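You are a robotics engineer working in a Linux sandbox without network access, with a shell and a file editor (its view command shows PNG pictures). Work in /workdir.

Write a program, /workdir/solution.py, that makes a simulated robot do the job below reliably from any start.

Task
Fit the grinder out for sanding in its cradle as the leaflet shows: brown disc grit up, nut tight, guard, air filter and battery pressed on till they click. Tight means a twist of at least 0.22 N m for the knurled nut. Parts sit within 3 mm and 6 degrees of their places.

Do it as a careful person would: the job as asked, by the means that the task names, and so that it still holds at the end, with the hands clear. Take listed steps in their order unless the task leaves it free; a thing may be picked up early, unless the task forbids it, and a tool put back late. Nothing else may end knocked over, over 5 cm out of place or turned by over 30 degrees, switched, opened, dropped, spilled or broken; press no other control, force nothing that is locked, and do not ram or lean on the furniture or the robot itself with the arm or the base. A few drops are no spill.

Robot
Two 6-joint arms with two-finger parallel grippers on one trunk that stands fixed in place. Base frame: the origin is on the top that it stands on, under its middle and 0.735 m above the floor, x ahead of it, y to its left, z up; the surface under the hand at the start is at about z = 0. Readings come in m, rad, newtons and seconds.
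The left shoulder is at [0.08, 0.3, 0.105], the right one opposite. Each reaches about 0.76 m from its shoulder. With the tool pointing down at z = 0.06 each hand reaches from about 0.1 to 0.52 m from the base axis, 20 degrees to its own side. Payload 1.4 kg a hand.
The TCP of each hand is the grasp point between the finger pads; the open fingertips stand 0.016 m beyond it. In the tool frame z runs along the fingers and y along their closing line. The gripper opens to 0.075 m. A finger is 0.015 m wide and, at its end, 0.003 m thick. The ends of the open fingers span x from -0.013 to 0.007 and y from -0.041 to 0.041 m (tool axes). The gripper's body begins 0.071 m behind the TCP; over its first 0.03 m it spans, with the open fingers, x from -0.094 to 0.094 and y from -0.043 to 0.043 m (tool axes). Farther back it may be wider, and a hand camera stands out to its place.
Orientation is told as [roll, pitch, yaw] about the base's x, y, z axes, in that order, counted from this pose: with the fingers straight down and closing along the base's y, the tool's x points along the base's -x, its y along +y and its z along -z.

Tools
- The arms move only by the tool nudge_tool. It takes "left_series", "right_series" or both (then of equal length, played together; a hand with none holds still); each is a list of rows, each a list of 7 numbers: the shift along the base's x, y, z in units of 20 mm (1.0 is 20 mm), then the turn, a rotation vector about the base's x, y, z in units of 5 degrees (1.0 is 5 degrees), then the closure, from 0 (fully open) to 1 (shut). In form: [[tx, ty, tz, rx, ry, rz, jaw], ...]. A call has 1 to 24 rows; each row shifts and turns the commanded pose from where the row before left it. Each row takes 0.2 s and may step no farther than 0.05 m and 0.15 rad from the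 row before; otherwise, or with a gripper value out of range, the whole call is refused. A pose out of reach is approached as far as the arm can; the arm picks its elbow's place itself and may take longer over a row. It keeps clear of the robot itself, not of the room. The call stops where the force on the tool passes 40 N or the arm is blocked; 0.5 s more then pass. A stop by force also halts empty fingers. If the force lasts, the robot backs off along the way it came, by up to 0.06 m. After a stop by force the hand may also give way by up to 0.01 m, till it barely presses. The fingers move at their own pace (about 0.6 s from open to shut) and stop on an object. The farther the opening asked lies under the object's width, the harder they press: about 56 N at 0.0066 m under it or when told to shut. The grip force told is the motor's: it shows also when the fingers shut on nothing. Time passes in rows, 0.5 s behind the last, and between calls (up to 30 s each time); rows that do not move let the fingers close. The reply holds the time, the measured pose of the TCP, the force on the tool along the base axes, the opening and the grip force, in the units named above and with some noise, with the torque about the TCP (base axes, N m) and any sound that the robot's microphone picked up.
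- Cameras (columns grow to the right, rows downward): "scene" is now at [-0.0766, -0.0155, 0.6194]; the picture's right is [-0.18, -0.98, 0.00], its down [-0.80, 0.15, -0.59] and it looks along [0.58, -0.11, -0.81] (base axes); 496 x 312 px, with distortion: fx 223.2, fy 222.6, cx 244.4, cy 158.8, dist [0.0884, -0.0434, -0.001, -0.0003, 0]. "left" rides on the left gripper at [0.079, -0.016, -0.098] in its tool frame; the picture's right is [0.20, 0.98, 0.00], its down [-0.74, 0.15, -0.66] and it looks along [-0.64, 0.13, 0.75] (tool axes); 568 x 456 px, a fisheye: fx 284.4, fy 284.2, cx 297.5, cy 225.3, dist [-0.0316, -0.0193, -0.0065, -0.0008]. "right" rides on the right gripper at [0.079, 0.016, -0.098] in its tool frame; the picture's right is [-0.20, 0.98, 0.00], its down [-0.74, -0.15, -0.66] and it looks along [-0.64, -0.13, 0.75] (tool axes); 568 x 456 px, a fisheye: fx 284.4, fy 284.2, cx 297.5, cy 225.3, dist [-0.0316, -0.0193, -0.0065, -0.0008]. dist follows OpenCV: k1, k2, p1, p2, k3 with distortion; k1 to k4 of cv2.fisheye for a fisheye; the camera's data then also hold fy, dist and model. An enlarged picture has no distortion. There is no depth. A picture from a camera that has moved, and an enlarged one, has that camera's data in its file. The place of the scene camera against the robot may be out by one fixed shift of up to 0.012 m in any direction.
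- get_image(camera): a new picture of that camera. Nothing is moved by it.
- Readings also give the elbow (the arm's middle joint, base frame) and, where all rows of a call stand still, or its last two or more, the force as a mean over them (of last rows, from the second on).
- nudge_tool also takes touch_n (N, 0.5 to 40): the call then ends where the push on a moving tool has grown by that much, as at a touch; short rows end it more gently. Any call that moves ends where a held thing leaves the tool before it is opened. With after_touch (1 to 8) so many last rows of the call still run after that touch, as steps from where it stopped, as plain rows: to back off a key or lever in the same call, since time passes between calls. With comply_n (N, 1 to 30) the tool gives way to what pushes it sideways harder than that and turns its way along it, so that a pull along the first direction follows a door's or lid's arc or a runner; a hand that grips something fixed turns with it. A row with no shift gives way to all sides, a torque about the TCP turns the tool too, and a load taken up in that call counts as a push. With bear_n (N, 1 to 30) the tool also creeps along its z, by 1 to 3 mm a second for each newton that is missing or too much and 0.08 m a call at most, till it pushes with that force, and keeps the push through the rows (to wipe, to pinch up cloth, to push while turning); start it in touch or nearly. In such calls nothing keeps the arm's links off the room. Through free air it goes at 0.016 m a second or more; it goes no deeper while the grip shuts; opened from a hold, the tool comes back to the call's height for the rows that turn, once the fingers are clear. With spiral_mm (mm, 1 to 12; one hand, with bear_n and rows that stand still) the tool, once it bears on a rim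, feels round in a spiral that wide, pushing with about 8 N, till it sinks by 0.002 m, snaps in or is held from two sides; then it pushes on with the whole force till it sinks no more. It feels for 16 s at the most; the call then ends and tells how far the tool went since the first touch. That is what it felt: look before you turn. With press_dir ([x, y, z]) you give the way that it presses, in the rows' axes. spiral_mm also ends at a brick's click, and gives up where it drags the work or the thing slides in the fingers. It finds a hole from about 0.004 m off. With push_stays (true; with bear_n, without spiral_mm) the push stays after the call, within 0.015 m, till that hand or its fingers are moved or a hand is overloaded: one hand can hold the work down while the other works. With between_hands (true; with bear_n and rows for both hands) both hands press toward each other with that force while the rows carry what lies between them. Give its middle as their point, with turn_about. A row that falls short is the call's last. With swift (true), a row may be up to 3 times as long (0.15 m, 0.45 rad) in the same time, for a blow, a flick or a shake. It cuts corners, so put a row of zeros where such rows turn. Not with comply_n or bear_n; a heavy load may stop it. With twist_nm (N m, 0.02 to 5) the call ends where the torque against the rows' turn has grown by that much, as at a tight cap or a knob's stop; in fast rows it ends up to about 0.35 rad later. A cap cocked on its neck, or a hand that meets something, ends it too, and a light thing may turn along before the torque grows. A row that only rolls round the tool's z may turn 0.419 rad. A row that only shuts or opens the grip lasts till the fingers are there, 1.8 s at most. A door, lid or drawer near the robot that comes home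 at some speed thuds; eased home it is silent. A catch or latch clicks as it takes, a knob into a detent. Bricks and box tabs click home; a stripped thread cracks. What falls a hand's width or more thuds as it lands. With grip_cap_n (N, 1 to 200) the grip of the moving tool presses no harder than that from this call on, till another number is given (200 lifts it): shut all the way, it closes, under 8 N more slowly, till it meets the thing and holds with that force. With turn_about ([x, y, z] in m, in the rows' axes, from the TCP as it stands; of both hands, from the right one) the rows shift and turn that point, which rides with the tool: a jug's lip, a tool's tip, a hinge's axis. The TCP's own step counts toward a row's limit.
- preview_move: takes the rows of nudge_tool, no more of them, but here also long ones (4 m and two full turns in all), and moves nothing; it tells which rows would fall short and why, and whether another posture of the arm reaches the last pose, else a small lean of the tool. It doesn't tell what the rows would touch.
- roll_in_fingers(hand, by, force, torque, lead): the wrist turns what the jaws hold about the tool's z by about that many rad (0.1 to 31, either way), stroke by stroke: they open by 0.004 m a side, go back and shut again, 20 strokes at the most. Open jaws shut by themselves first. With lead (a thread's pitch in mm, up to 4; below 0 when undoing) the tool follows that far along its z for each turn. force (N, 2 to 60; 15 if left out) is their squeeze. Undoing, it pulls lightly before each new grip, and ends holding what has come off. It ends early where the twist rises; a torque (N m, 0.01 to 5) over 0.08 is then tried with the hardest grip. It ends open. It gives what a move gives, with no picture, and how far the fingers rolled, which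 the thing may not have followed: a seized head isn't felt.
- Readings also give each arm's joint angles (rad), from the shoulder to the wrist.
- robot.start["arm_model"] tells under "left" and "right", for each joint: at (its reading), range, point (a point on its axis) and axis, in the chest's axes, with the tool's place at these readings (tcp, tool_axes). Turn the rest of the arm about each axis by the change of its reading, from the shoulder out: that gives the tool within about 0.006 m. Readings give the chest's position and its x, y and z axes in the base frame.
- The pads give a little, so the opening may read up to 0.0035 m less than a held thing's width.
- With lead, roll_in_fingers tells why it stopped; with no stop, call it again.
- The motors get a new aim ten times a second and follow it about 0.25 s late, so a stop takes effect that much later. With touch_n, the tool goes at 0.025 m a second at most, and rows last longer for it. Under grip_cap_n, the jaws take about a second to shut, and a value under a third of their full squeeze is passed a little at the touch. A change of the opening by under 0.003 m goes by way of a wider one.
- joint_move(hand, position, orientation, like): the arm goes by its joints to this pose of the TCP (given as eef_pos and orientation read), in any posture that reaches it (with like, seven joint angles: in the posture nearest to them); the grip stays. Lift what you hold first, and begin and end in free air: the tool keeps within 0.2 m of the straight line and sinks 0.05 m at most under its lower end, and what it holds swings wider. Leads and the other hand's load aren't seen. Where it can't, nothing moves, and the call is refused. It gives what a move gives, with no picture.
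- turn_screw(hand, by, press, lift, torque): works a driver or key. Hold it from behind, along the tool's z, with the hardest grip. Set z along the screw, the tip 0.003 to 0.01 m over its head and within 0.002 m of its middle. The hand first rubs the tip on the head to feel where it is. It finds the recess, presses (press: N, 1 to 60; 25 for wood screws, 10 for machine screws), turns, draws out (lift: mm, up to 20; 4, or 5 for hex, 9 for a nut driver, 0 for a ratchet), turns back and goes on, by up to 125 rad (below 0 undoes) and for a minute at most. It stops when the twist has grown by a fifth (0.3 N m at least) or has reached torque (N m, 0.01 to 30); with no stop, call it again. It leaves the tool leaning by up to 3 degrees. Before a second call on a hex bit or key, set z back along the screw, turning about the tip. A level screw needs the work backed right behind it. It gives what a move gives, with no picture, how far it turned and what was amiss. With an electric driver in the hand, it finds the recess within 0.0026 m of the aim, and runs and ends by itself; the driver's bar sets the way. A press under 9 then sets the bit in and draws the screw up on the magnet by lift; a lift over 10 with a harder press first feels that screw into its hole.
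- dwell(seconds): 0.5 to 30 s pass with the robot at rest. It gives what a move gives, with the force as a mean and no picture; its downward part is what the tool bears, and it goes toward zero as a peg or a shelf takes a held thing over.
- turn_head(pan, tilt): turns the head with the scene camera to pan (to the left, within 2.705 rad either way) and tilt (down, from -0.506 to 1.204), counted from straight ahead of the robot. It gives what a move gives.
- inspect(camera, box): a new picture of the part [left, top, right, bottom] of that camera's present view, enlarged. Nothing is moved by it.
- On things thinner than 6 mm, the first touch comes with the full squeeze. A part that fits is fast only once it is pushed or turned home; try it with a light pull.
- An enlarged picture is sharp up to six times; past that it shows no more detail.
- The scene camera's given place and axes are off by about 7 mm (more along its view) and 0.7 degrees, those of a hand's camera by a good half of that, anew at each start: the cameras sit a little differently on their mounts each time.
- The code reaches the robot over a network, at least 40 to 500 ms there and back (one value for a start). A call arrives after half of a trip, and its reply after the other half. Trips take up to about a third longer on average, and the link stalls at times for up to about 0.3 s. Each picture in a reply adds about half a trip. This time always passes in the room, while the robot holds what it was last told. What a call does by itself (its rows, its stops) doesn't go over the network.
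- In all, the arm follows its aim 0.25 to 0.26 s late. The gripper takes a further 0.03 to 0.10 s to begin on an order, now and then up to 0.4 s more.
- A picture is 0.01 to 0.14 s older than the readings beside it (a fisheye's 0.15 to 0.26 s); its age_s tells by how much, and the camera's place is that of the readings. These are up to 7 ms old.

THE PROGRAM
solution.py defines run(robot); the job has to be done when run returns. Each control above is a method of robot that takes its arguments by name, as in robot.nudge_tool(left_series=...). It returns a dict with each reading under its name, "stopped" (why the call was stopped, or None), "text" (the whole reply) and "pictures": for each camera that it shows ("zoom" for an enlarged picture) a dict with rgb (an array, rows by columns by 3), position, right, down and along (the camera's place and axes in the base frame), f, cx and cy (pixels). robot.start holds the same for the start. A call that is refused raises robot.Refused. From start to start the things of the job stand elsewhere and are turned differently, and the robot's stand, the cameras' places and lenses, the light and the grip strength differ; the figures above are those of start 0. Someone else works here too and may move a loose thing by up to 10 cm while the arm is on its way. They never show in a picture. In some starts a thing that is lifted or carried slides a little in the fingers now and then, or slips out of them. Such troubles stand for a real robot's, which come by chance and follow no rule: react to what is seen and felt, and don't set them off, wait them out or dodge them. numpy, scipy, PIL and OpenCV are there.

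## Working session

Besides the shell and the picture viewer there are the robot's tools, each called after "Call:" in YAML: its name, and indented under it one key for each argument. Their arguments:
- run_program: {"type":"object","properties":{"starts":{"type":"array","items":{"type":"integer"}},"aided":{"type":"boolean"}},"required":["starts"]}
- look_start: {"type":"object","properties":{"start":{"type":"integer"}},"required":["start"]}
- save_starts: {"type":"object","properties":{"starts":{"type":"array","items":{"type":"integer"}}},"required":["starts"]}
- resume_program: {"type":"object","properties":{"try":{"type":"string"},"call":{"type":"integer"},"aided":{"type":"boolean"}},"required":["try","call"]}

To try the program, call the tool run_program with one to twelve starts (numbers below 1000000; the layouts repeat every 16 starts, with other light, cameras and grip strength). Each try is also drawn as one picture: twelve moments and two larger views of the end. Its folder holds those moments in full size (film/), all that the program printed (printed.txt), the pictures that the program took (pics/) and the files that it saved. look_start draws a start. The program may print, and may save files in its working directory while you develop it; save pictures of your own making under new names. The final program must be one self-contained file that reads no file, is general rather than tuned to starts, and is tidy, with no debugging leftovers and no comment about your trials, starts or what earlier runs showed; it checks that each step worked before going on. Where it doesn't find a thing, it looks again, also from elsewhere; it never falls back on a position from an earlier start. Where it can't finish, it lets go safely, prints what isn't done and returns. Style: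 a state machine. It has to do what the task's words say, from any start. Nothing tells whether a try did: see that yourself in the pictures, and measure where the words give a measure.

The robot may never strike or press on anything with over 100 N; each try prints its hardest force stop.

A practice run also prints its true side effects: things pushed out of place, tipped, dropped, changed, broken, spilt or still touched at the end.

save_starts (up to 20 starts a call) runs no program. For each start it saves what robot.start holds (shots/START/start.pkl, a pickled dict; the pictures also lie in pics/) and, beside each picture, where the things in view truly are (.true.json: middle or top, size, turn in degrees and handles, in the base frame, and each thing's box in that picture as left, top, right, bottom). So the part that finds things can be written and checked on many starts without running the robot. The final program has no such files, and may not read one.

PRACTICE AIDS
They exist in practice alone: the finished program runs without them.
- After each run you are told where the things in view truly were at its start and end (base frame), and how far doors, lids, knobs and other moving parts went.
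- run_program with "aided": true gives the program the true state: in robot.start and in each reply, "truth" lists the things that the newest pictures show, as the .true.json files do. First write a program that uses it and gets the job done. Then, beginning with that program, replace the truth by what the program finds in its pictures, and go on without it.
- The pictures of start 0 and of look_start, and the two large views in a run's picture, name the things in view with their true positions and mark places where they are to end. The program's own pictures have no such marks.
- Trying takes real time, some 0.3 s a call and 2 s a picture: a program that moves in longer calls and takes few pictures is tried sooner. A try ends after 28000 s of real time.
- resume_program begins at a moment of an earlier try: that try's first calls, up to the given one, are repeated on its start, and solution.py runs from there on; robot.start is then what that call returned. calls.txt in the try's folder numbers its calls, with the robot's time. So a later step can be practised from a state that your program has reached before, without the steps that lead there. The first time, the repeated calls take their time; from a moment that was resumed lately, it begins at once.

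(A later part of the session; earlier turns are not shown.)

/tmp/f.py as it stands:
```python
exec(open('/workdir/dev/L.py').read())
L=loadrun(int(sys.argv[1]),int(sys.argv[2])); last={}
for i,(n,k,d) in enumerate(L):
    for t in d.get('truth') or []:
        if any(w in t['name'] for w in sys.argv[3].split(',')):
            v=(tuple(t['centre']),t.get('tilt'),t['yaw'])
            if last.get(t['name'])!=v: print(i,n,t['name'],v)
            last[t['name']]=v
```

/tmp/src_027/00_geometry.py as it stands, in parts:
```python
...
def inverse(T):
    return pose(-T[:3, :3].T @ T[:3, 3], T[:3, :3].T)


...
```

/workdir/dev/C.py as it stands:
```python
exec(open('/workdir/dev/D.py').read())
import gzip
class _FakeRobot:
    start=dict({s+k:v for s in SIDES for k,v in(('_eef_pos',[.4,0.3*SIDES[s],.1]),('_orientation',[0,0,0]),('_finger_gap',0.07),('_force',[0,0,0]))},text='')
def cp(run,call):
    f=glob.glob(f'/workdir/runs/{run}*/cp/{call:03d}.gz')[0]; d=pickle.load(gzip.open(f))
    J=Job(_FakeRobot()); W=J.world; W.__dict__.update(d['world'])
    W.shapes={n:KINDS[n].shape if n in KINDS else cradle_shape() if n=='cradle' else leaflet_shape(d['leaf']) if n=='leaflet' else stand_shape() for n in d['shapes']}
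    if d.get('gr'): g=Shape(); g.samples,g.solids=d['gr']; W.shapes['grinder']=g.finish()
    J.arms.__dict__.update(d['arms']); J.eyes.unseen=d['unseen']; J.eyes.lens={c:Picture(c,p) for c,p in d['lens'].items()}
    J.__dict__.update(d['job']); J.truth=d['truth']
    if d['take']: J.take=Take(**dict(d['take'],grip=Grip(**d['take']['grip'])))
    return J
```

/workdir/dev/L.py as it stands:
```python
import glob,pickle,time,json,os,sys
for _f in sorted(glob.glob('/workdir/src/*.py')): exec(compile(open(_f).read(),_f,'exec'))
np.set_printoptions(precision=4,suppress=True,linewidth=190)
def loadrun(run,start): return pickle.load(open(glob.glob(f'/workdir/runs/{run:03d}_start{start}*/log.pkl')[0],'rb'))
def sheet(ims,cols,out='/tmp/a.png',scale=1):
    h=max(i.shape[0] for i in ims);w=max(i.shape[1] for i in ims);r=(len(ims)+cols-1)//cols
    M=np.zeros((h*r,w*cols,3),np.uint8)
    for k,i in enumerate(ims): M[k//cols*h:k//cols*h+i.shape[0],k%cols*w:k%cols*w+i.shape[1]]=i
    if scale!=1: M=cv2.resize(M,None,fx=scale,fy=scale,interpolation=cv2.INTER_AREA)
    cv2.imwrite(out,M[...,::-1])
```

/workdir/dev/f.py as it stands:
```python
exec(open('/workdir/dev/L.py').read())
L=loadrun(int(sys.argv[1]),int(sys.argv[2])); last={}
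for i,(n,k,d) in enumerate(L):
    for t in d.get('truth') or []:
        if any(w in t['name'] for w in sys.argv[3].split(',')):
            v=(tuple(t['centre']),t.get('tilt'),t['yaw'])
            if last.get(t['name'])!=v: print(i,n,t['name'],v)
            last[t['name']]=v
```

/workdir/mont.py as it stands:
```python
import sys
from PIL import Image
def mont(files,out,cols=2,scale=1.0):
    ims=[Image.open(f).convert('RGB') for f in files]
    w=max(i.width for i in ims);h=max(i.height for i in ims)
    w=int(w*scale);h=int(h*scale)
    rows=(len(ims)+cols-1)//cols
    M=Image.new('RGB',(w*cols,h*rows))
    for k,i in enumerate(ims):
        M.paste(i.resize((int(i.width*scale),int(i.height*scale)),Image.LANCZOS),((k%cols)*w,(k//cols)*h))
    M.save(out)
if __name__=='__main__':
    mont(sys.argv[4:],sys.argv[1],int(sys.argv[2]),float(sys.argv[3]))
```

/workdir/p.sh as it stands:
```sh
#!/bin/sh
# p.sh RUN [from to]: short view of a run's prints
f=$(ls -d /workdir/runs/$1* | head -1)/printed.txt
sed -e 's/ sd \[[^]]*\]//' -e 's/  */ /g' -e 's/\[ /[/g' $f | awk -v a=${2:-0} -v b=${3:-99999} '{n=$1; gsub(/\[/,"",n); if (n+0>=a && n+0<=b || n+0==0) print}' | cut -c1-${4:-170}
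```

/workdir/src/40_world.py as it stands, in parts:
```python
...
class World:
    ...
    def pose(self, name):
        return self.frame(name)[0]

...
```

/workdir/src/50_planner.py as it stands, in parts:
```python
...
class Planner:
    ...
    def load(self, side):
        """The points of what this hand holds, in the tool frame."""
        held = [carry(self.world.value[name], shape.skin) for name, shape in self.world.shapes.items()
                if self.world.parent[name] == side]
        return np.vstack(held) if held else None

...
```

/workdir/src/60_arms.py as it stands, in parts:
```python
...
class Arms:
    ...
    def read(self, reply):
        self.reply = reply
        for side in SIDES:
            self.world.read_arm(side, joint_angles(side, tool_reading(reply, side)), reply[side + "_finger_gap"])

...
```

```bash
cd /workdir; ./p.sh 032 124 147 170 | grep -v "observe\|^Setback\|^\[0 "; ls runs/032_start8/ov | sed -n '/^12[89]/,/^148/p' | tr '\n' ' '; python3 /tmp/f.py 32 8 brown | tail -12
```

```text
[124 304s] take left direct 0.28 miss [-0.7 -0.9 -0.6]
[124 304s] == grasp ['disc'] left TRUE [420. 240. 61.] z60 tilt 0 yaw -90.0 gap 33.4 F [-3.9 0.4 -0.3]
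[127 310s] == lift ['disc'] left TRUE [421. 241. 71.] z34 tilt 37 yaw -93.0 gap 0.2 F [1.6 0.1 -3.2]
[129 315s] track left disc q0.85 n73 d [3.2 -0.3 0.1] [-0.3 0.4 -0.2]
[129 315s] == carry ['disc'] left TRUE [422. 241. 124.] z86 tilt 38 yaw -93.0 gap 0.2 F [-0.6 1. -3. ]
[131 321s] track left grinder q0.67 n466 d [0.1 -2.5 -2.2] [-0.3 0.1 -0.3]
[131 321s] track left disc q0.83 n73 d [0.7 0.1 -0.1] [0. 0. 0.]
[132 323s] track scene grinder q0.76 n188 d [-0. -0.1 0. ] [0. -0.1 0. ]
[132 323s] track scene disc q0.77 n96 d [-2.3 -1.8 0.2] [0.2 0.1 -1.1]
[132 323s] seat off [-0.5 -4.3 40.8] lean 7.1 yaw 29.0 TRUE [356. 91. 193.] z185 tilt 6 yaw -135.0 gap 0.2 F [-0.3 1.1 2.5]
[132 323s] == align ['disc'] left off [-0.5 -4.3 40.8] lean 7.1 yaw 29.0 TRUE [356. 91. 193.] z185 tilt 6 yaw -135.0 gap 0.2 F [-0.3 1.1 2.5]
[134 329s] track left grinder q0.57 n407 d [-0.2 1.4 0.6] [0.3 0.1 0. ]
[134 329s] track left disc q0.81 n72 d [-0. 0.2 0. ] [-0. -0. 0.1]
[135 330s] track scene grinder q0.76 n184 d [0. -0. 0.] [-0. -0. 0.]
[135 331s] track scene disc q0.77 n96 d [0.1 -0.3 -0. ] [0.1 0. -0.2]
[135 331s] seat off [-0.4 1.2 24.8] lean 6.8 yaw 30.2 TRUE [361. 91. 177.] z169 tilt 6 yaw -134.0 gap 0.2 F [1.8 1.9 1.1]
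[136 333s] settle miss [0. 0.5 0.6]
[137 335s] track left grinder q0.56 n328 d [0.1 -0.1 -0.3] [-0. 0. -0.]
[137 335s] track left disc q0.80 n72 d [0. 0.2 0. ] [-0. -0. 0.2]
[138 337s] track scene grinder q0.76 n188 d [0. -0. 0.1] [-0. -0. 0.]
[138 337s] track scene disc q0.76 n96 d [0.1 -0.2 -0. ] [-0. -0. -0.2]
[138 337s] seat off [-0.4 -0. 18. ] lean 6.9 yaw 29.8 TRUE [360. 91. 170.] z162 tilt 6 yaw -134.0 gap 0.2 F [0.2 0.9 3.2]
[138 337s] == insert ['disc'] left off [-0.4 -0. 18. ] lean 6.9 yaw 29.8 TRUE [360. 91. 170.] z162 tilt 6 yaw -134.0 gap 0.2 F [0.2 0.9 3.2]
[140 342s] track left grinder q0.57 n340 d [-0.2 0. -0.5] [0. 0.1 -0. ]
[140 342s] track left disc q0.82 n68 d [-0. 0.1 0.1] [0. -0.1 0.1]
[141 345s] track scene grinder q0.74 n214 d [0.1 -0. 0. ] [-0. -0. 0.]
[141 345s] track scene disc q0.77 n96 d [-0. 0. 0.] [-0. -0.1 0. ]
[141 345s] seat off [-0. 0.7 6.1] lean 6.8 yaw 30.3 TRUE [360. 90. 158.] z151 tilt 6 yaw -134.0 gap 0.2 F [0.3 1.6 3.2]
[141 345s] == release ['disc'] left off [-0. 0.7 6.1] lean 6.8 yaw 30.3 TRUE [360. 90. 158.] z151 tilt 6 yaw -134.0 gap 0.2 F [0.3 1.6 3.2]
[144 355s] == verify ['disc'] left off [-0. 0.7 6.1] lean 6.8 yaw 30.3 TRUE [363. 84. 163.] z148 tilt 14 yaw -134.0 gap 4.5 F [0.8 0.6 -3.9]
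[147 362s] track scene grinder q0.65 n287 d [0. -0. 0.] [0. -0. 0.]
[147 363s] track scene disc q0.58 n38 d [-0.2 -0.3 -2.6] [-0.5 1.1 0. ]
[147 363s] on_seat ('scene', 0.1519) True off [-0. -0.4 -2.6] lean 1.2 yaw 30.0 TRUE [363. 84. 163.] z148 tilt 14 yaw -134.0 gap 4.5 F [-3.1 -2.8 -6.8]
[147 363s] verified
[147 363s] == find ['nut'] left TRUE [486. 88. 7.] z0 tilt 0 yaw 169.0 gap 4.5 F [-3.1 -2.8 -6.8]
[147 363s] == approach ['nut'] left TRUE [486. 88. 7.] z0 tilt 0 yaw 169.0 gap 4.5 F [-3.1 -2.8 -6.8]
The grinder is fitted out for sanding.
129.jpg 131.jpg 132.jpg 134.jpg 135.jpg 137.jpg 138.jpg 140.jpg 141.jpg 147.jpg 150.jpg 152.jpg 157.jpg 158.jpg 162.jpg 163.jpg 165.jpg 166.jpg 169.jpg 171.jpg 172.jpg 174.jpg 175.jpg 177.jpg 178.jpg 179.jpg 182.jpg 183.jpg 185.jpg 186.jpg 189.jpg 191.jpg 192.jpg 197.jpg 199.jpg 208.jpg 210.jpg 223.jpg 225.jpg 232.jpg 235.jpg 236.jpg 238.jpg 239.jpg 241.jpg 243.jpg 244.jpg 246.jpg 247.jpg 253.jpg 255.jpg 257.jpg 262.jpg 264.jpg 265.jpg 267.jpg 268.jpg 273.jpg 275.jpg 276.jpg 279.jpg 280.jpg 290.jpg 291.jpg 292.jpg 295.jpg 296.jpg 299.jpg 300.jpg 305.jpg 307.jpg 308.jpg 311.jpg 312.jpg 319.jpg 218 nudge_tool brown sanding disc ((0.368, 0.09, 0.167), 18, -110.0)
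219 nudge_tool brown sanding disc ((0.364, 0.089, 0.167), 17, -111.0)
269 nudge_tool brown sanding disc ((0.363, 0.089, 0.167), 17, -111.0)
272 nudge_tool brown sanding disc ((0.363, 0.089, 0.167), 16, -111.0)
277 nudge_tool brown sanding disc ((0.362, 0.089, 0.166), 16, -111.0)
288 nudge_tool brown sanding disc ((0.361, 0.09, 0.153), 2, -112.0)
289 nudge_tool brown sanding disc ((0.36, 0.089, 0.153), 2, -111.0)
293 nudge_tool brown sanding disc ((0.366, 0.091, 0.153), 8, -111.0)
294 nudge_tool brown sanding disc ((0.358, 0.082, 0.153), 3, -111.0)
313 nudge_tool brown sanding disc ((0.358, 0.083, 0.153), 3, -111.0)
314 nudge_tool brown sanding disc ((0.358, 0.082, 0.153), 3, -111.0)
315 nudge_tool brown sanding disc ((0.358, 0.083, 0.153), 3, -111.0)
```

```bash
cd /workdir; python3 /tmp/f.py 32 8 brown | sed -n '/^13[89]/,/^16/p'; cat > /tmp/a.py <<'E'
exec(open('/workdir/dev/C.py').read())
np.set_printoptions(precision=1,suppress=True)
for run,start,c in ((32,8,141),(30,1,162),(31,3,211),(27,6,146),(26,5,154),(25,4,153)):
    cs=sorted(int(os.path.basename(f)[:3]) for f in glob.glob(f'/workdir/runs/{run:03d}*/cp/*.gz'))
    for c in cs:
        d=pickle.load(gzip.open(glob.glob(f'/workdir/runs/{run:03d}*/cp/{c:03d}.gz')[0]))
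        if d['state']=='verify' and d['job']['to_do'][0] in('disc','pad'):
            J=cp(f'{run:03d}',c); c0=[k for k in cs if k<c][-1]; J0=cp(f'{run:03d}',c0)
            a,b=J0.world.pose('left'),J.world.pose('left')
            print(run,d['job']['to_do'][0],c0,c,'moved',(b-a)[:3,3]*1000,'in tool',(inverse(a)@b)[:3,3]*1000,'gap',J.world.gap['left']*1000,'z axis',a[:3,2])
E
python3 /tmp/a.py;  python3 mont.py /tmp/m.png 3 1 runs/032_start8/ov/1{41,47,40}.jpg
```

```text
139 nudge_tool brown sanding disc ((0.36, 0.09, 0.158), 6, -134.0)
142 nudge_tool brown sanding disc ((0.36, 0.09, 0.157), 5, -133.0)
143 nudge_tool brown sanding disc ((0.363, 0.085, 0.173), 25, -135.0)
144 nudge_tool brown sanding disc ((0.363, 0.084, 0.163), 14, -134.0)
159 nudge_tool brown sanding disc ((0.364, 0.084, 0.163), 14, -134.0)
170 nudge_tool brown sanding disc ((0.363, 0.085, 0.164), 3, -134.0)
173 nudge_tool brown sanding disc ((0.363, 0.082, 0.164), 2, -134.0)
176 nudge_tool brown sanding disc ((0.364, 0.082, 0.165), 2, -134.0)
180 nudge_tool brown sanding disc ((0.364, 0.082, 0.164), 6, -134.0)
190 nudge_tool brown sanding disc ((0.364, 0.082, 0.165), 2, -134.0)
193 nudge_tool brown sanding disc ((0.365, 0.082, 0.165), 0, -134.0)
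200 nudge_tool brown sanding disc ((0.365, 0.082, 0.165), 0, -133.0)
202 nudge_tool brown sanding disc ((0.365, 0.081, 0.165), 0, -133.0)
203 nudge_tool brown sanding disc ((0.365, 0.081, 0.165), 1, -133.0)
204 nudge_tool brown sanding disc ((0.365, 0.081, 0.165), 0, -133.0)
211 nudge_tool brown sanding disc ((0.365, 0.081, 0.166), 10, -132.0)
212 nudge_tool brown sanding disc ((0.366, 0.082, 0.166), 10, -132.0)
213 nudge_tool brown sanding disc ((0.367, 0.082, 0.166), 10, -131.0)
214 nudge_tool brown sanding disc ((0.367, 0.083, 0.166), 13, -130.0)
215 nudge_tool brown sanding disc ((0.35, 0.085, 0.167), 13, 132.0)
216 nudge_tool brown sanding disc ((0.349, 0.086, 0.167), 18, 132.0)
217 nudge_tool brown sanding disc ((0.368, 0.09, 0.167), 18, -111.0)
218 nudge_tool brown sanding disc ((0.368, 0.09, 0.167), 18, -110.0)
219 nudge_tool brown sanding disc ((0.364, 0.089, 0.167), 17, -111.0)
269 nudge_tool brown sanding disc ((0.363, 0.089, 0.167), 17, -111.0)
272 nudge_tool brown sanding disc ((0.363, 0.089, 0.167), 16, -111.0)
277 nudge_tool brown sanding disc ((0.362, 0.089, 0.166), 16, -111.0)
288 nudge_tool brown sanding disc ((0.361, 0.09, 0.153), 2, -112.0)
289 nudge_tool brown sanding disc ((0.36, 0.089, 0.153), 2, -111.0)
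293 nudge_tool brown sanding disc ((0.366, 0.091, 0.153), 8, -111.0)
294 nudge_tool brown sanding disc ((0.358, 0.082, 0.153), 3, -111.0)
313 nudge_tool brown sanding disc ((0.358, 0.083, 0.153), 3, -111.0)
314 nudge_tool brown sanding disc ((0.358, 0.082, 0.153), 3, -111.0)
315 nudge_tool brown sanding disc ((0.358, 0.083, 0.153), 3, -111.0)
32 pad 111 114 moved [-19.5  35.6   7.2] in tool [ -0.7  -2.9 -41.1] gap 22.4 z axis [ 0.5 -0.9 -0.1]
32 disc 141 144 moved [ 0.3 -1.3 38.4] in tool [  0.3 -38.3  -3. ] gap 4.5 z axis [ 0.5 -0.8 -0.1]
30 pad 128 131 moved [-17.9  35.2   3.9] in tool [ -0.9   0.2 -39.7] gap 22.599999999999998 z axis [ 0.5 -0.9 -0.1]
30 disc 162 165 moved [-18.1  34.5   1.7] in tool [ -1.3   3.4 -38.8] gap 8.8 z axis [ 0.5 -0.9 -0.1]
31 pad 179 182 moved [-19.1  34.6   5.8] in tool [ -0.7  -1.9 -39.9] gap 22.1 z axis [ 0.5 -0.9 -0.1]
31 disc 211 214 moved [-19.   35.3   1.1] in tool [ -1.1   3.2 -40. ] gap 8.5 z axis [ 0.5 -0.9 -0.1]
27 pad 115 118 moved [-19.6  35.4   5.4] in tool [ -1.   -1.7 -40.8] gap 22.1 z axis [ 0.5 -0.9 -0.1]
27 disc 146 149 moved [-19.6  34.8   4.6] in tool [ -0.9  -0.2 -40.2] gap 8.4 z axis [ 0.5 -0.9 -0.1]
26 pad 120 123 moved [-17.6  36.3   6.2] in tool [ -0.3  -1.5 -40.7] gap 22.8 z axis [ 0.4 -0.9 -0.1]
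26 disc 154 157 moved [-19.9  35.7   4.2] in tool [ -1.8   0.1 -41.1] gap 8.7 z axis [ 0.5 -0.8 -0.1]
25 pad 122 125 moved [-18.1  37.5   4.7] in tool [ -2.5  -1.6 -41.8] gap 22.3 z axis [ 0.5 -0.9 -0.1]
25 disc 153 156 moved [-19.   35.    5.4] in tool [ -0.2  -0.4 -40.2] gap 8.4 z axis [ 0.5 -0.9 -0.1]
```

View /tmp/m.png

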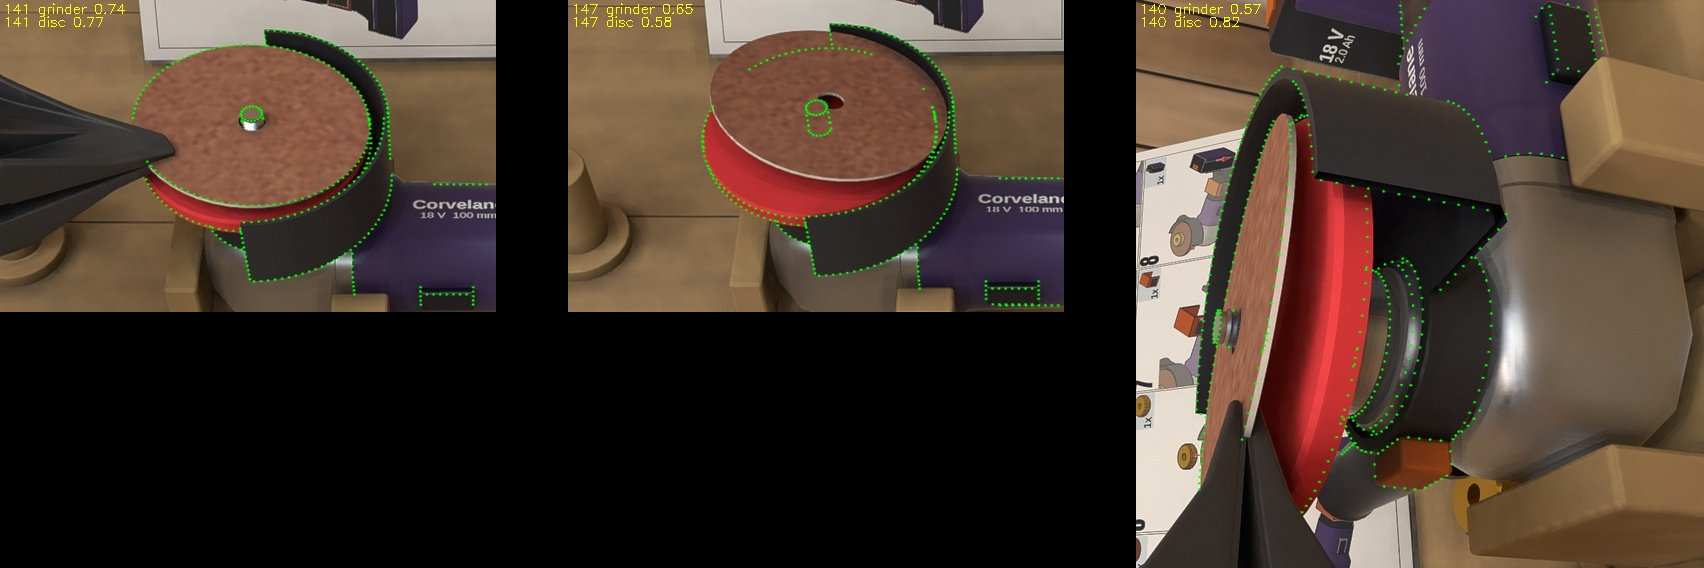

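```bash
cd /workdir; ./p.sh 032 259 296 150 | grep -v "observe\|^Setback\|^\[0 "; python3 /tmp/f.py 32 8 "battery,cordless" | sed -n '/^27[0-9]/,/^296/p'
```

```text
[259 762s] take right direct 0.77 miss [1. -0.1 1.6]
[259 762s] == grasp ['battery'] right TRUE [515. -236. 50.] z0 tilt 0 yaw 176.0 gap 75.3 F [-0.7 -1.8 3.4]
[260 763s] == lift ['battery'] right TRUE [516. -236. 50.] z0 tilt 0 yaw 176.0 gap 61.7 F [-0.9 0. 5. ]
[262 768s] track right battery q0.84 n118 d [1. -0.4 2.6] [0.2 0.8 0.4]
[262 768s] == carry ['battery'] right TRUE [499. -239. 76.] z23 tilt 6 yaw 176.0 gap 61.7 F [0.7 -1.2 -7.8]
[264 776s] track scene grinder q0.76 n247 d [0. -0.2 0. ] [-0.1 0. 0. ]
[264 776s] track scene battery q0.74 n227 d [-2.2 0.9 1.1] [0.1 -0.4 -0.9]
[265 779s] track right grinder q0.70 n219 d [-0.3 -0.4 0.4] [0.1 -0. 0.2]
[265 779s] track right battery q0.78 n118 d [0.1 -0.1 -0.1] [-0.1 0. -0. ]
[265 779s] seat off [5.2 10. 99.7] lean 2.8 yaw -2.9 TRUE [366. -155. 177.] z125 tilt 3 yaw -93.0 gap 61.7 F [1. 0.4 0.3]
[265 779s] == align ['battery'] right off [5.2 10. 99.7] lean 2.8 yaw -2.9 TRUE [366. -155. 177.] z125 tilt 3 yaw -93.0 gap 61.7 F [1. 0.4 0.3]
[267 785s] track right grinder q0.69 n115 d [1.9 2.8 -1.1] [0.3 -0.2 -0. ]
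[267 785s] track right battery q0.81 n118 d [-0.2 0.1 -0.1] [0.1 0.1 0.1]
[268 787s] track scene grinder q0.76 n203 d [0. -0.1 -0. ] [-0. 0. -0.]
[268 787s] track scene battery q0.72 n228 d [-0.2 -0. -0.2] [-0.1 -0.2 0.1]
[268 787s] seat off [-0.8 -0.3 85.1] lean 0.7 yaw 0.7 TRUE [357. -150. 163.] z112 tilt 1 yaw -89.0 gap 61.7 F [0.3 0.9 -0.5]
[269 792s] settle miss [3.8 -1. -0.9]
[270 800s] settle miss [0.9 0.6 2. ]
[271 806s] settle miss [-0.8 -0.1 1.4]
[272 814s] settle miss [-0.4 0.3 1.5]
[273 816s] track right grinder q0.70 n95 d [0. 0.5 0.1] [0. 0. -0.]
[273 816s] track right battery q0.81 n118 d [-0.1 0. 0. ] [0. 0.1 0.1]
[273 816s] seat off [-0.1 -0.5 76.5] lean 0.2 yaw 0.3 TRUE [357. -150. 154.] z103 tilt 1 yaw -90.0 gap 61.7 F [6.1 -1.1 3.1]
[273 816s] == insert ['battery'] right off [-0.1 -0.5 76.5] lean 0.2 yaw 0.3 TRUE [357. -150. 154.] z103 tilt 1 yaw -90.0 gap 61.7 F [6.1 -1.1 3.1]
[275 828s] track right grinder q0.62 n55 d [0.1 0.2 0.1] [-0. -0. -0.]
[275 828s] track right battery q0.79 n118 d [0. 0. 0.] [0. 0.1 0.1]
[276 832s] track scene grinder q0.70 n159 d [0.1 -0.1 -0.1] [-0. 0. 0.]
[276 832s] track scene battery q0.71 n194 d [-0.7 0.1 -0.5] [-0.1 -0.1 0. ]
[276 832s] seat off [0.3 0.7 56.8] lean 0.2 yaw -0.1 TRUE [359. -151. 134.] z84 tilt 0 yaw -90.0 gap 61.7 F [4.3 -0.7 0. ]
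[279 854s] track right grinder q0.78 n46 d [0.2 -2.8 -2. ] [-0.4 -0.2 0.1]
[279 854s] track right battery q0.78 n118 d [0.1 0.1 -0.1] [0.1 -0. 0.1]
[280 857s] track scene grinder q0.77 n239 d [0. -0.1 -0. ] [-0. -0. -0.]
[280 857s] track scene battery q0.75 n141 d [0.7 -1.8 -0.4] [-0.5 -0.1 -0.2]
[280 857s] seat off [0.4 0.5 1.5] lean 0.6 yaw -0.4 TRUE [359. -152. 79.] z28 tilt 0 yaw -90.0 gap 61.7 F [2.6 -2.8 5.1]
[280 857s] == press ['battery'] right off [0.4 0.5 1.5] lean 0.6 yaw -0.4 TRUE [359. -152. 79.] z28 tilt 0 yaw -90.0 gap 61.7 F [2.6 -2.8 5.1]
[290 910s] track right grinder q0.84 n46 d [-1.2 -0.5 2.8] [-0.4 0.3 -0.2]
[290 910s] track right battery q0.77 n119 d [1.6 -0.8 0.5] [-0.2 0.4 0.2]
[291 914s] track scene grinder q0.74 n244 d [3.6 -1.1 0.4] [-0.9 -0.8 -0. ]
[291 915s] track scene battery q0.79 n136 d [-1.6 -0.9 -0.1] [-0.6 -1.3 -0.5]
[291 915s] seat off [1. 0.3 2.1] lean 0.5 yaw -0.7 TRUE [359. -154. 83.] z33 tilt 1 yaw -90.0 gap 61.7 F [-2.7 2.8 -15.4]
[291 915s] SETBACK the battery did not click
[291 915s] == take_stock ['battery'] right off [1. 0.3 2.1] lean 0.5 yaw -0.7 TRUE [359. -154. 83.] z33 tilt 1 yaw -90.0 gap 61.7 F [-2.7 2.8 -15.4]
[292 920s] track right battery q0.77 n119 d [1.5 1. -0. ] [0.7 1.2 0.5]
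[293 938s] PLAY None ['heard: pop']
[293 938s] == carry ['battery'] right off [-5. 4.4 72.7] lean 1.9 yaw 1.0 TRUE [364. -151. 153.] z99 tilt 8 yaw -89.0 gap 61.7 F [-3. 3.5 -13.1]
[295 944s] track scene grinder q0.75 n225 d [3.9 -1.6 -0.8] [-0.5 0.5 0.1]
[295 944s] track scene battery q0.75 n227 d [11.7 -0.5 0.3] [-0.6 -9.6 -0.9]
[296 947s] track right grinder q0.72 n180 d [-1.3 1.7 -1.4] [0.9 0.3 0.5]
[296 947s] track right battery q0.84 n95 d [0.8 1. -0.5] [0.2 -0.2 0. ]
[296 947s] seat off [2.1 -9.8 115.2] lean 9.2 yaw -0.6 TRUE [350. -152. 191.] z138 tilt 9 yaw -90.0 gap 61.7 F [0.3 -1. -7.5]
[296 947s] == align ['battery'] right off [2.1 -9.8 115.2] lean 9.2 yaw -0.6 TRUE [350. -152. 191.] z138 tilt 9 yaw -90.0 gap 61.7 F [0.3 -1. -7.5]
The grinder is fitted out for sanding.
270 nudge_tool battery pack ((0.358, -0.15, 0.155), 1, -90.0)
271 nudge_tool battery pack ((0.357, -0.151, 0.153), 0, -90.0)
272 nudge_tool battery pack ((0.357, -0.15, 0.154), 1, -90.0)
274 nudge_tool battery pack ((0.359, -0.151, 0.134), 0, -90.0)
277 nudge_tool battery pack ((0.359, -0.151, 0.085), 0, -90.0)
278 nudge_tool battery pack ((0.359, -0.152, 0.079), 1, -90.0)
280 inspect battery pack ((0.359, -0.152, 0.079), 0, -90.0)
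280 inspect cordless grinder ((0.41, -0.007, 0.096), 0, -90.0)
281 nudge_tool battery pack ((0.359, -0.152, 0.078), 0, -90.0)
284 nudge_tool cordless grinder ((0.411, -0.007, 0.096), 0, -90.0)
289 nudge_tool battery pack ((0.359, -0.154, 0.083), 1, -90.0)
289 nudge_tool cordless grinder ((0.41, -0.008, 0.098), 1, -90.0)
292 inspect cordless grinder ((0.41, -0.009, 0.098), 1, -90.0)
293 nudge_tool battery pack ((0.364, -0.151, 0.153), 8, -89.0)
293 nudge_tool cordless grinder ((0.413, -0.01, 0.104), 7, -89.0)
294 nudge_tool battery pack ((0.35, -0.152, 0.191), 9, -90.0)
294 nudge_tool cordless grinder ((0.41, -0.013, 0.096), 0, -90.0)
297 nudge_tool battery pack ((0.361, -0.159, 0.167), 3, -90.0)
298 nudge_tool battery pack ((0.364, -0.16, 0.161), 2, -90.0)
301 nudge_tool battery pack ((0.36, -0.158, 0.15), 0, -90.0)
302 nudge_tool battery pack ((0.358, -0.158, 0.153), 0, -90.0)
303 nudge_tool battery pack ((0.358, -0.157, 0.154), 0, -90.0)
304 nudge_tool battery pack ((0.357, -0.157, 0.155), 0, -89.0)
305 get_image battery pack ((0.359, -0.157, 0.155), 1, -89.0)
306 nudge_tool battery pack ((0.36, -0.159, 0.135), 0, -90.0)
308 inspect battery pack ((0.36, -0.159, 0.134), 0, -90.0)
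309 nudge_tool battery pack ((0.36, -0.159, 0.085), 0, -90.0)
310 nudge_tool battery pack ((0.36, -0.159, 0.079), 0, -90.0)
314 nudge_tool battery pack ((0.359, -0.159, 0.078), 0, -90.0)
316 nudge_tool battery pack ((0.36, -0.159, 0.078), 0, -90.0)
```

```bash
cd /workdir; cat > /tmp/a.py <<'E'
exec(open('/workdir/dev/L.py').read())
L=loadrun(32,8)
for i in list(range(277,294))+list(range(309,316)):
    n,k,d=L[i]
    if n=='nudge_tool': print(i,len(k['right_series']),d['right_eef_pos'],d['right_force'],[l for l in d['text'].split('\n') if 'heard' in l or 'stop' in l], d['clock'])
for r,s in((25,4),(26,5),(27,6),(30,1),(31,3),(32,8)):
    L=loadrun(r,s); print(r,[(i,l) for i,(n,k,d) in enumerate(L) for l in d['text'].split('\n') if 'heard' in l])
E
python3 /tmp/a.py; grep -h "== press\|== release \['\(guard\|filter\|batt\)" runs/0{25,26,27,30,31,32}*/printed.txt | sed 's/  */ /g' | cut -c1-60 | paste - - 
```

```text
277 24 [0.3591, -0.1586, 0.1295] [5.4, 0.2, -1.0] [] 709.2
278 7 [0.3586, -0.1582, 0.1225] [2.6, -2.8, 5.1] [] 711.5
281 4 [0.3584, -0.158, 0.121] [0.2, -1.9, 6.6] [] 714.9
282 4 [0.3586, -0.1583, 0.1204] [2.7, -1.9, 12.5] [] 716.6
283 4 [0.3588, -0.1595, 0.1197] [3.0, -2.7, 15.8] [] 718.3
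284 4 [0.359, -0.1598, 0.1187] [2.1, -1.0, 19.4] [] 720.1
285 4 [0.3591, -0.1602, 0.1177] [-0.6, -2.0, 22.1] [] 721.8
286 4 [0.3574, -0.1602, 0.1139] [-0.1, -2.7, 24.1] [] 723.6
287 4 [0.3579, -0.1605, 0.112] [-0.1, -2.0, 28.4] [] 725.3
288 5 [0.3587, -0.1577, 0.1216] [0.5, -2.4, 3.6] [] 727.4
289 12 [0.3585, -0.1601, 0.1277] [-2.7, 2.8, -15.4] [] 730.7
293 19 [0.3644, -0.1534, 0.1979] [-3.0, 3.5, -13.1] ['heard: pop'] 738.8
309 24 [0.361, -0.168, 0.1275] [0.3, 1.0, -0.5] [] 778.3
310 5 [0.3608, -0.1681, 0.1218] [2.1, -1.5, 3.4] [] 780.2
313 4 [0.3609, -0.1686, 0.121] [-0.8, 0.7, 5.3] [] 783.5
314 4 [0.3604, -0.1689, 0.1194] [3.4, -1.2, 10.0] ['heard: snap'] 785.3
315 5 [0.3604, -0.1682, 0.1208] [1.3, -0.8, 4.4] [] 787.3
25 [(55, 'heard: snap')]
26 [(55, 'heard: snap')]
27 [(55, 'heard: snap'), (313, 'heard: snap'), (347, 'heard: snap')]
30 [(37, 'heard: snap'), (65, 'heard: thud'), (245, 'heard: snap'), (277, 'heard: snap')]
31 [(73, 'heard: snap'), (291, 'heard: snap'), (324, 'heard: snap')]
32 [(50, 'heard: snap'), (248, 'heard: snap'), (293, 'heard: pop'), (314, 'heard: snap')]
[ 54 198s] == press ['guard'] right off [-1.1 0.5 0.9] sd [0	[ 56 202s] == release ['guard'] right off [-0.5 0.4 0.4] sd 
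[ 53 199s] == press ['guard'] right off [-0.5 0.4 1.5] sd [0	[ 56 207s] == release ['guard'] right off [-0.2 0.5 0.2] sd 
[ 54 234s] == press ['guard'] right off [-0.8 0.2 1.4] sd [0	[ 56 238s] == release ['guard'] right off [-0.4 0.1 -0.3] sd
[312 1536s] == press ['filter'] right off [ 0.8 -0.1 3.1] sd	[314 1543s] == release ['filter'] right off [ 0.3 -0.1 0.6] 
[345 1671s] == press ['battery'] right off [-0.8 -0.9 3.5] s	[348 1683s] == release ['battery'] right off [-0.2 0. 1.8] s
[ 36 104s] == press ['guard'] left off [-0.1 0.9 1.8] sd [0.	[ 38 107s] == release ['guard'] left off [ 0.1 0.1 -0.2] sd 
[244 687s] == press ['filter'] right off [-0.4 -0.6 1.2] sd 	[246 696s] == release ['filter'] right off [-0.2 -0.4 -0.9] 
[275 807s] == press ['battery'] right off [0.1 0.6 4.9] sd [	[278 819s] == release ['battery'] right off [ 0.1 -0.2 1.6] 
[ 72 213s] == press ['guard'] right off [-0.4 0.9 1.4] sd [0	[ 74 216s] == release ['guard'] right off [-0.7 0. 0.1] sd [
[290 861s] == press ['filter'] right off [0.6 0.4 2.3] sd [0	[292 871s] == release ['filter'] right off [ 0.1 -0.1 -0.7] 
[322 989s] == press ['battery'] right off [-0. 0.6 2.6] sd [	[325 1004s] == release ['battery'] right off [-0.7 0.9 1.5] 
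[ 48 130s] == press ['guard'] left off [-0.1 -1.4 2.1] sd [0	[ 51 135s] == release ['guard'] left off [ 0.1 -1. -0.2] sd 
[247 728s] == press ['filter'] right off [-0.3 -0.4 1.6] sd 	[249 738s] == release ['filter'] right off [-0.5 -0.8 -0.7] 
[280 857s] == press ['battery'] right off [0.4 0.5 1.5] sd [	[312 1032s] == press ['battery'] right off [0.5 1.6 1.1] sd 
[315 1050s] == release ['battery'] right off [0.5 1. 0. ] sd	
```

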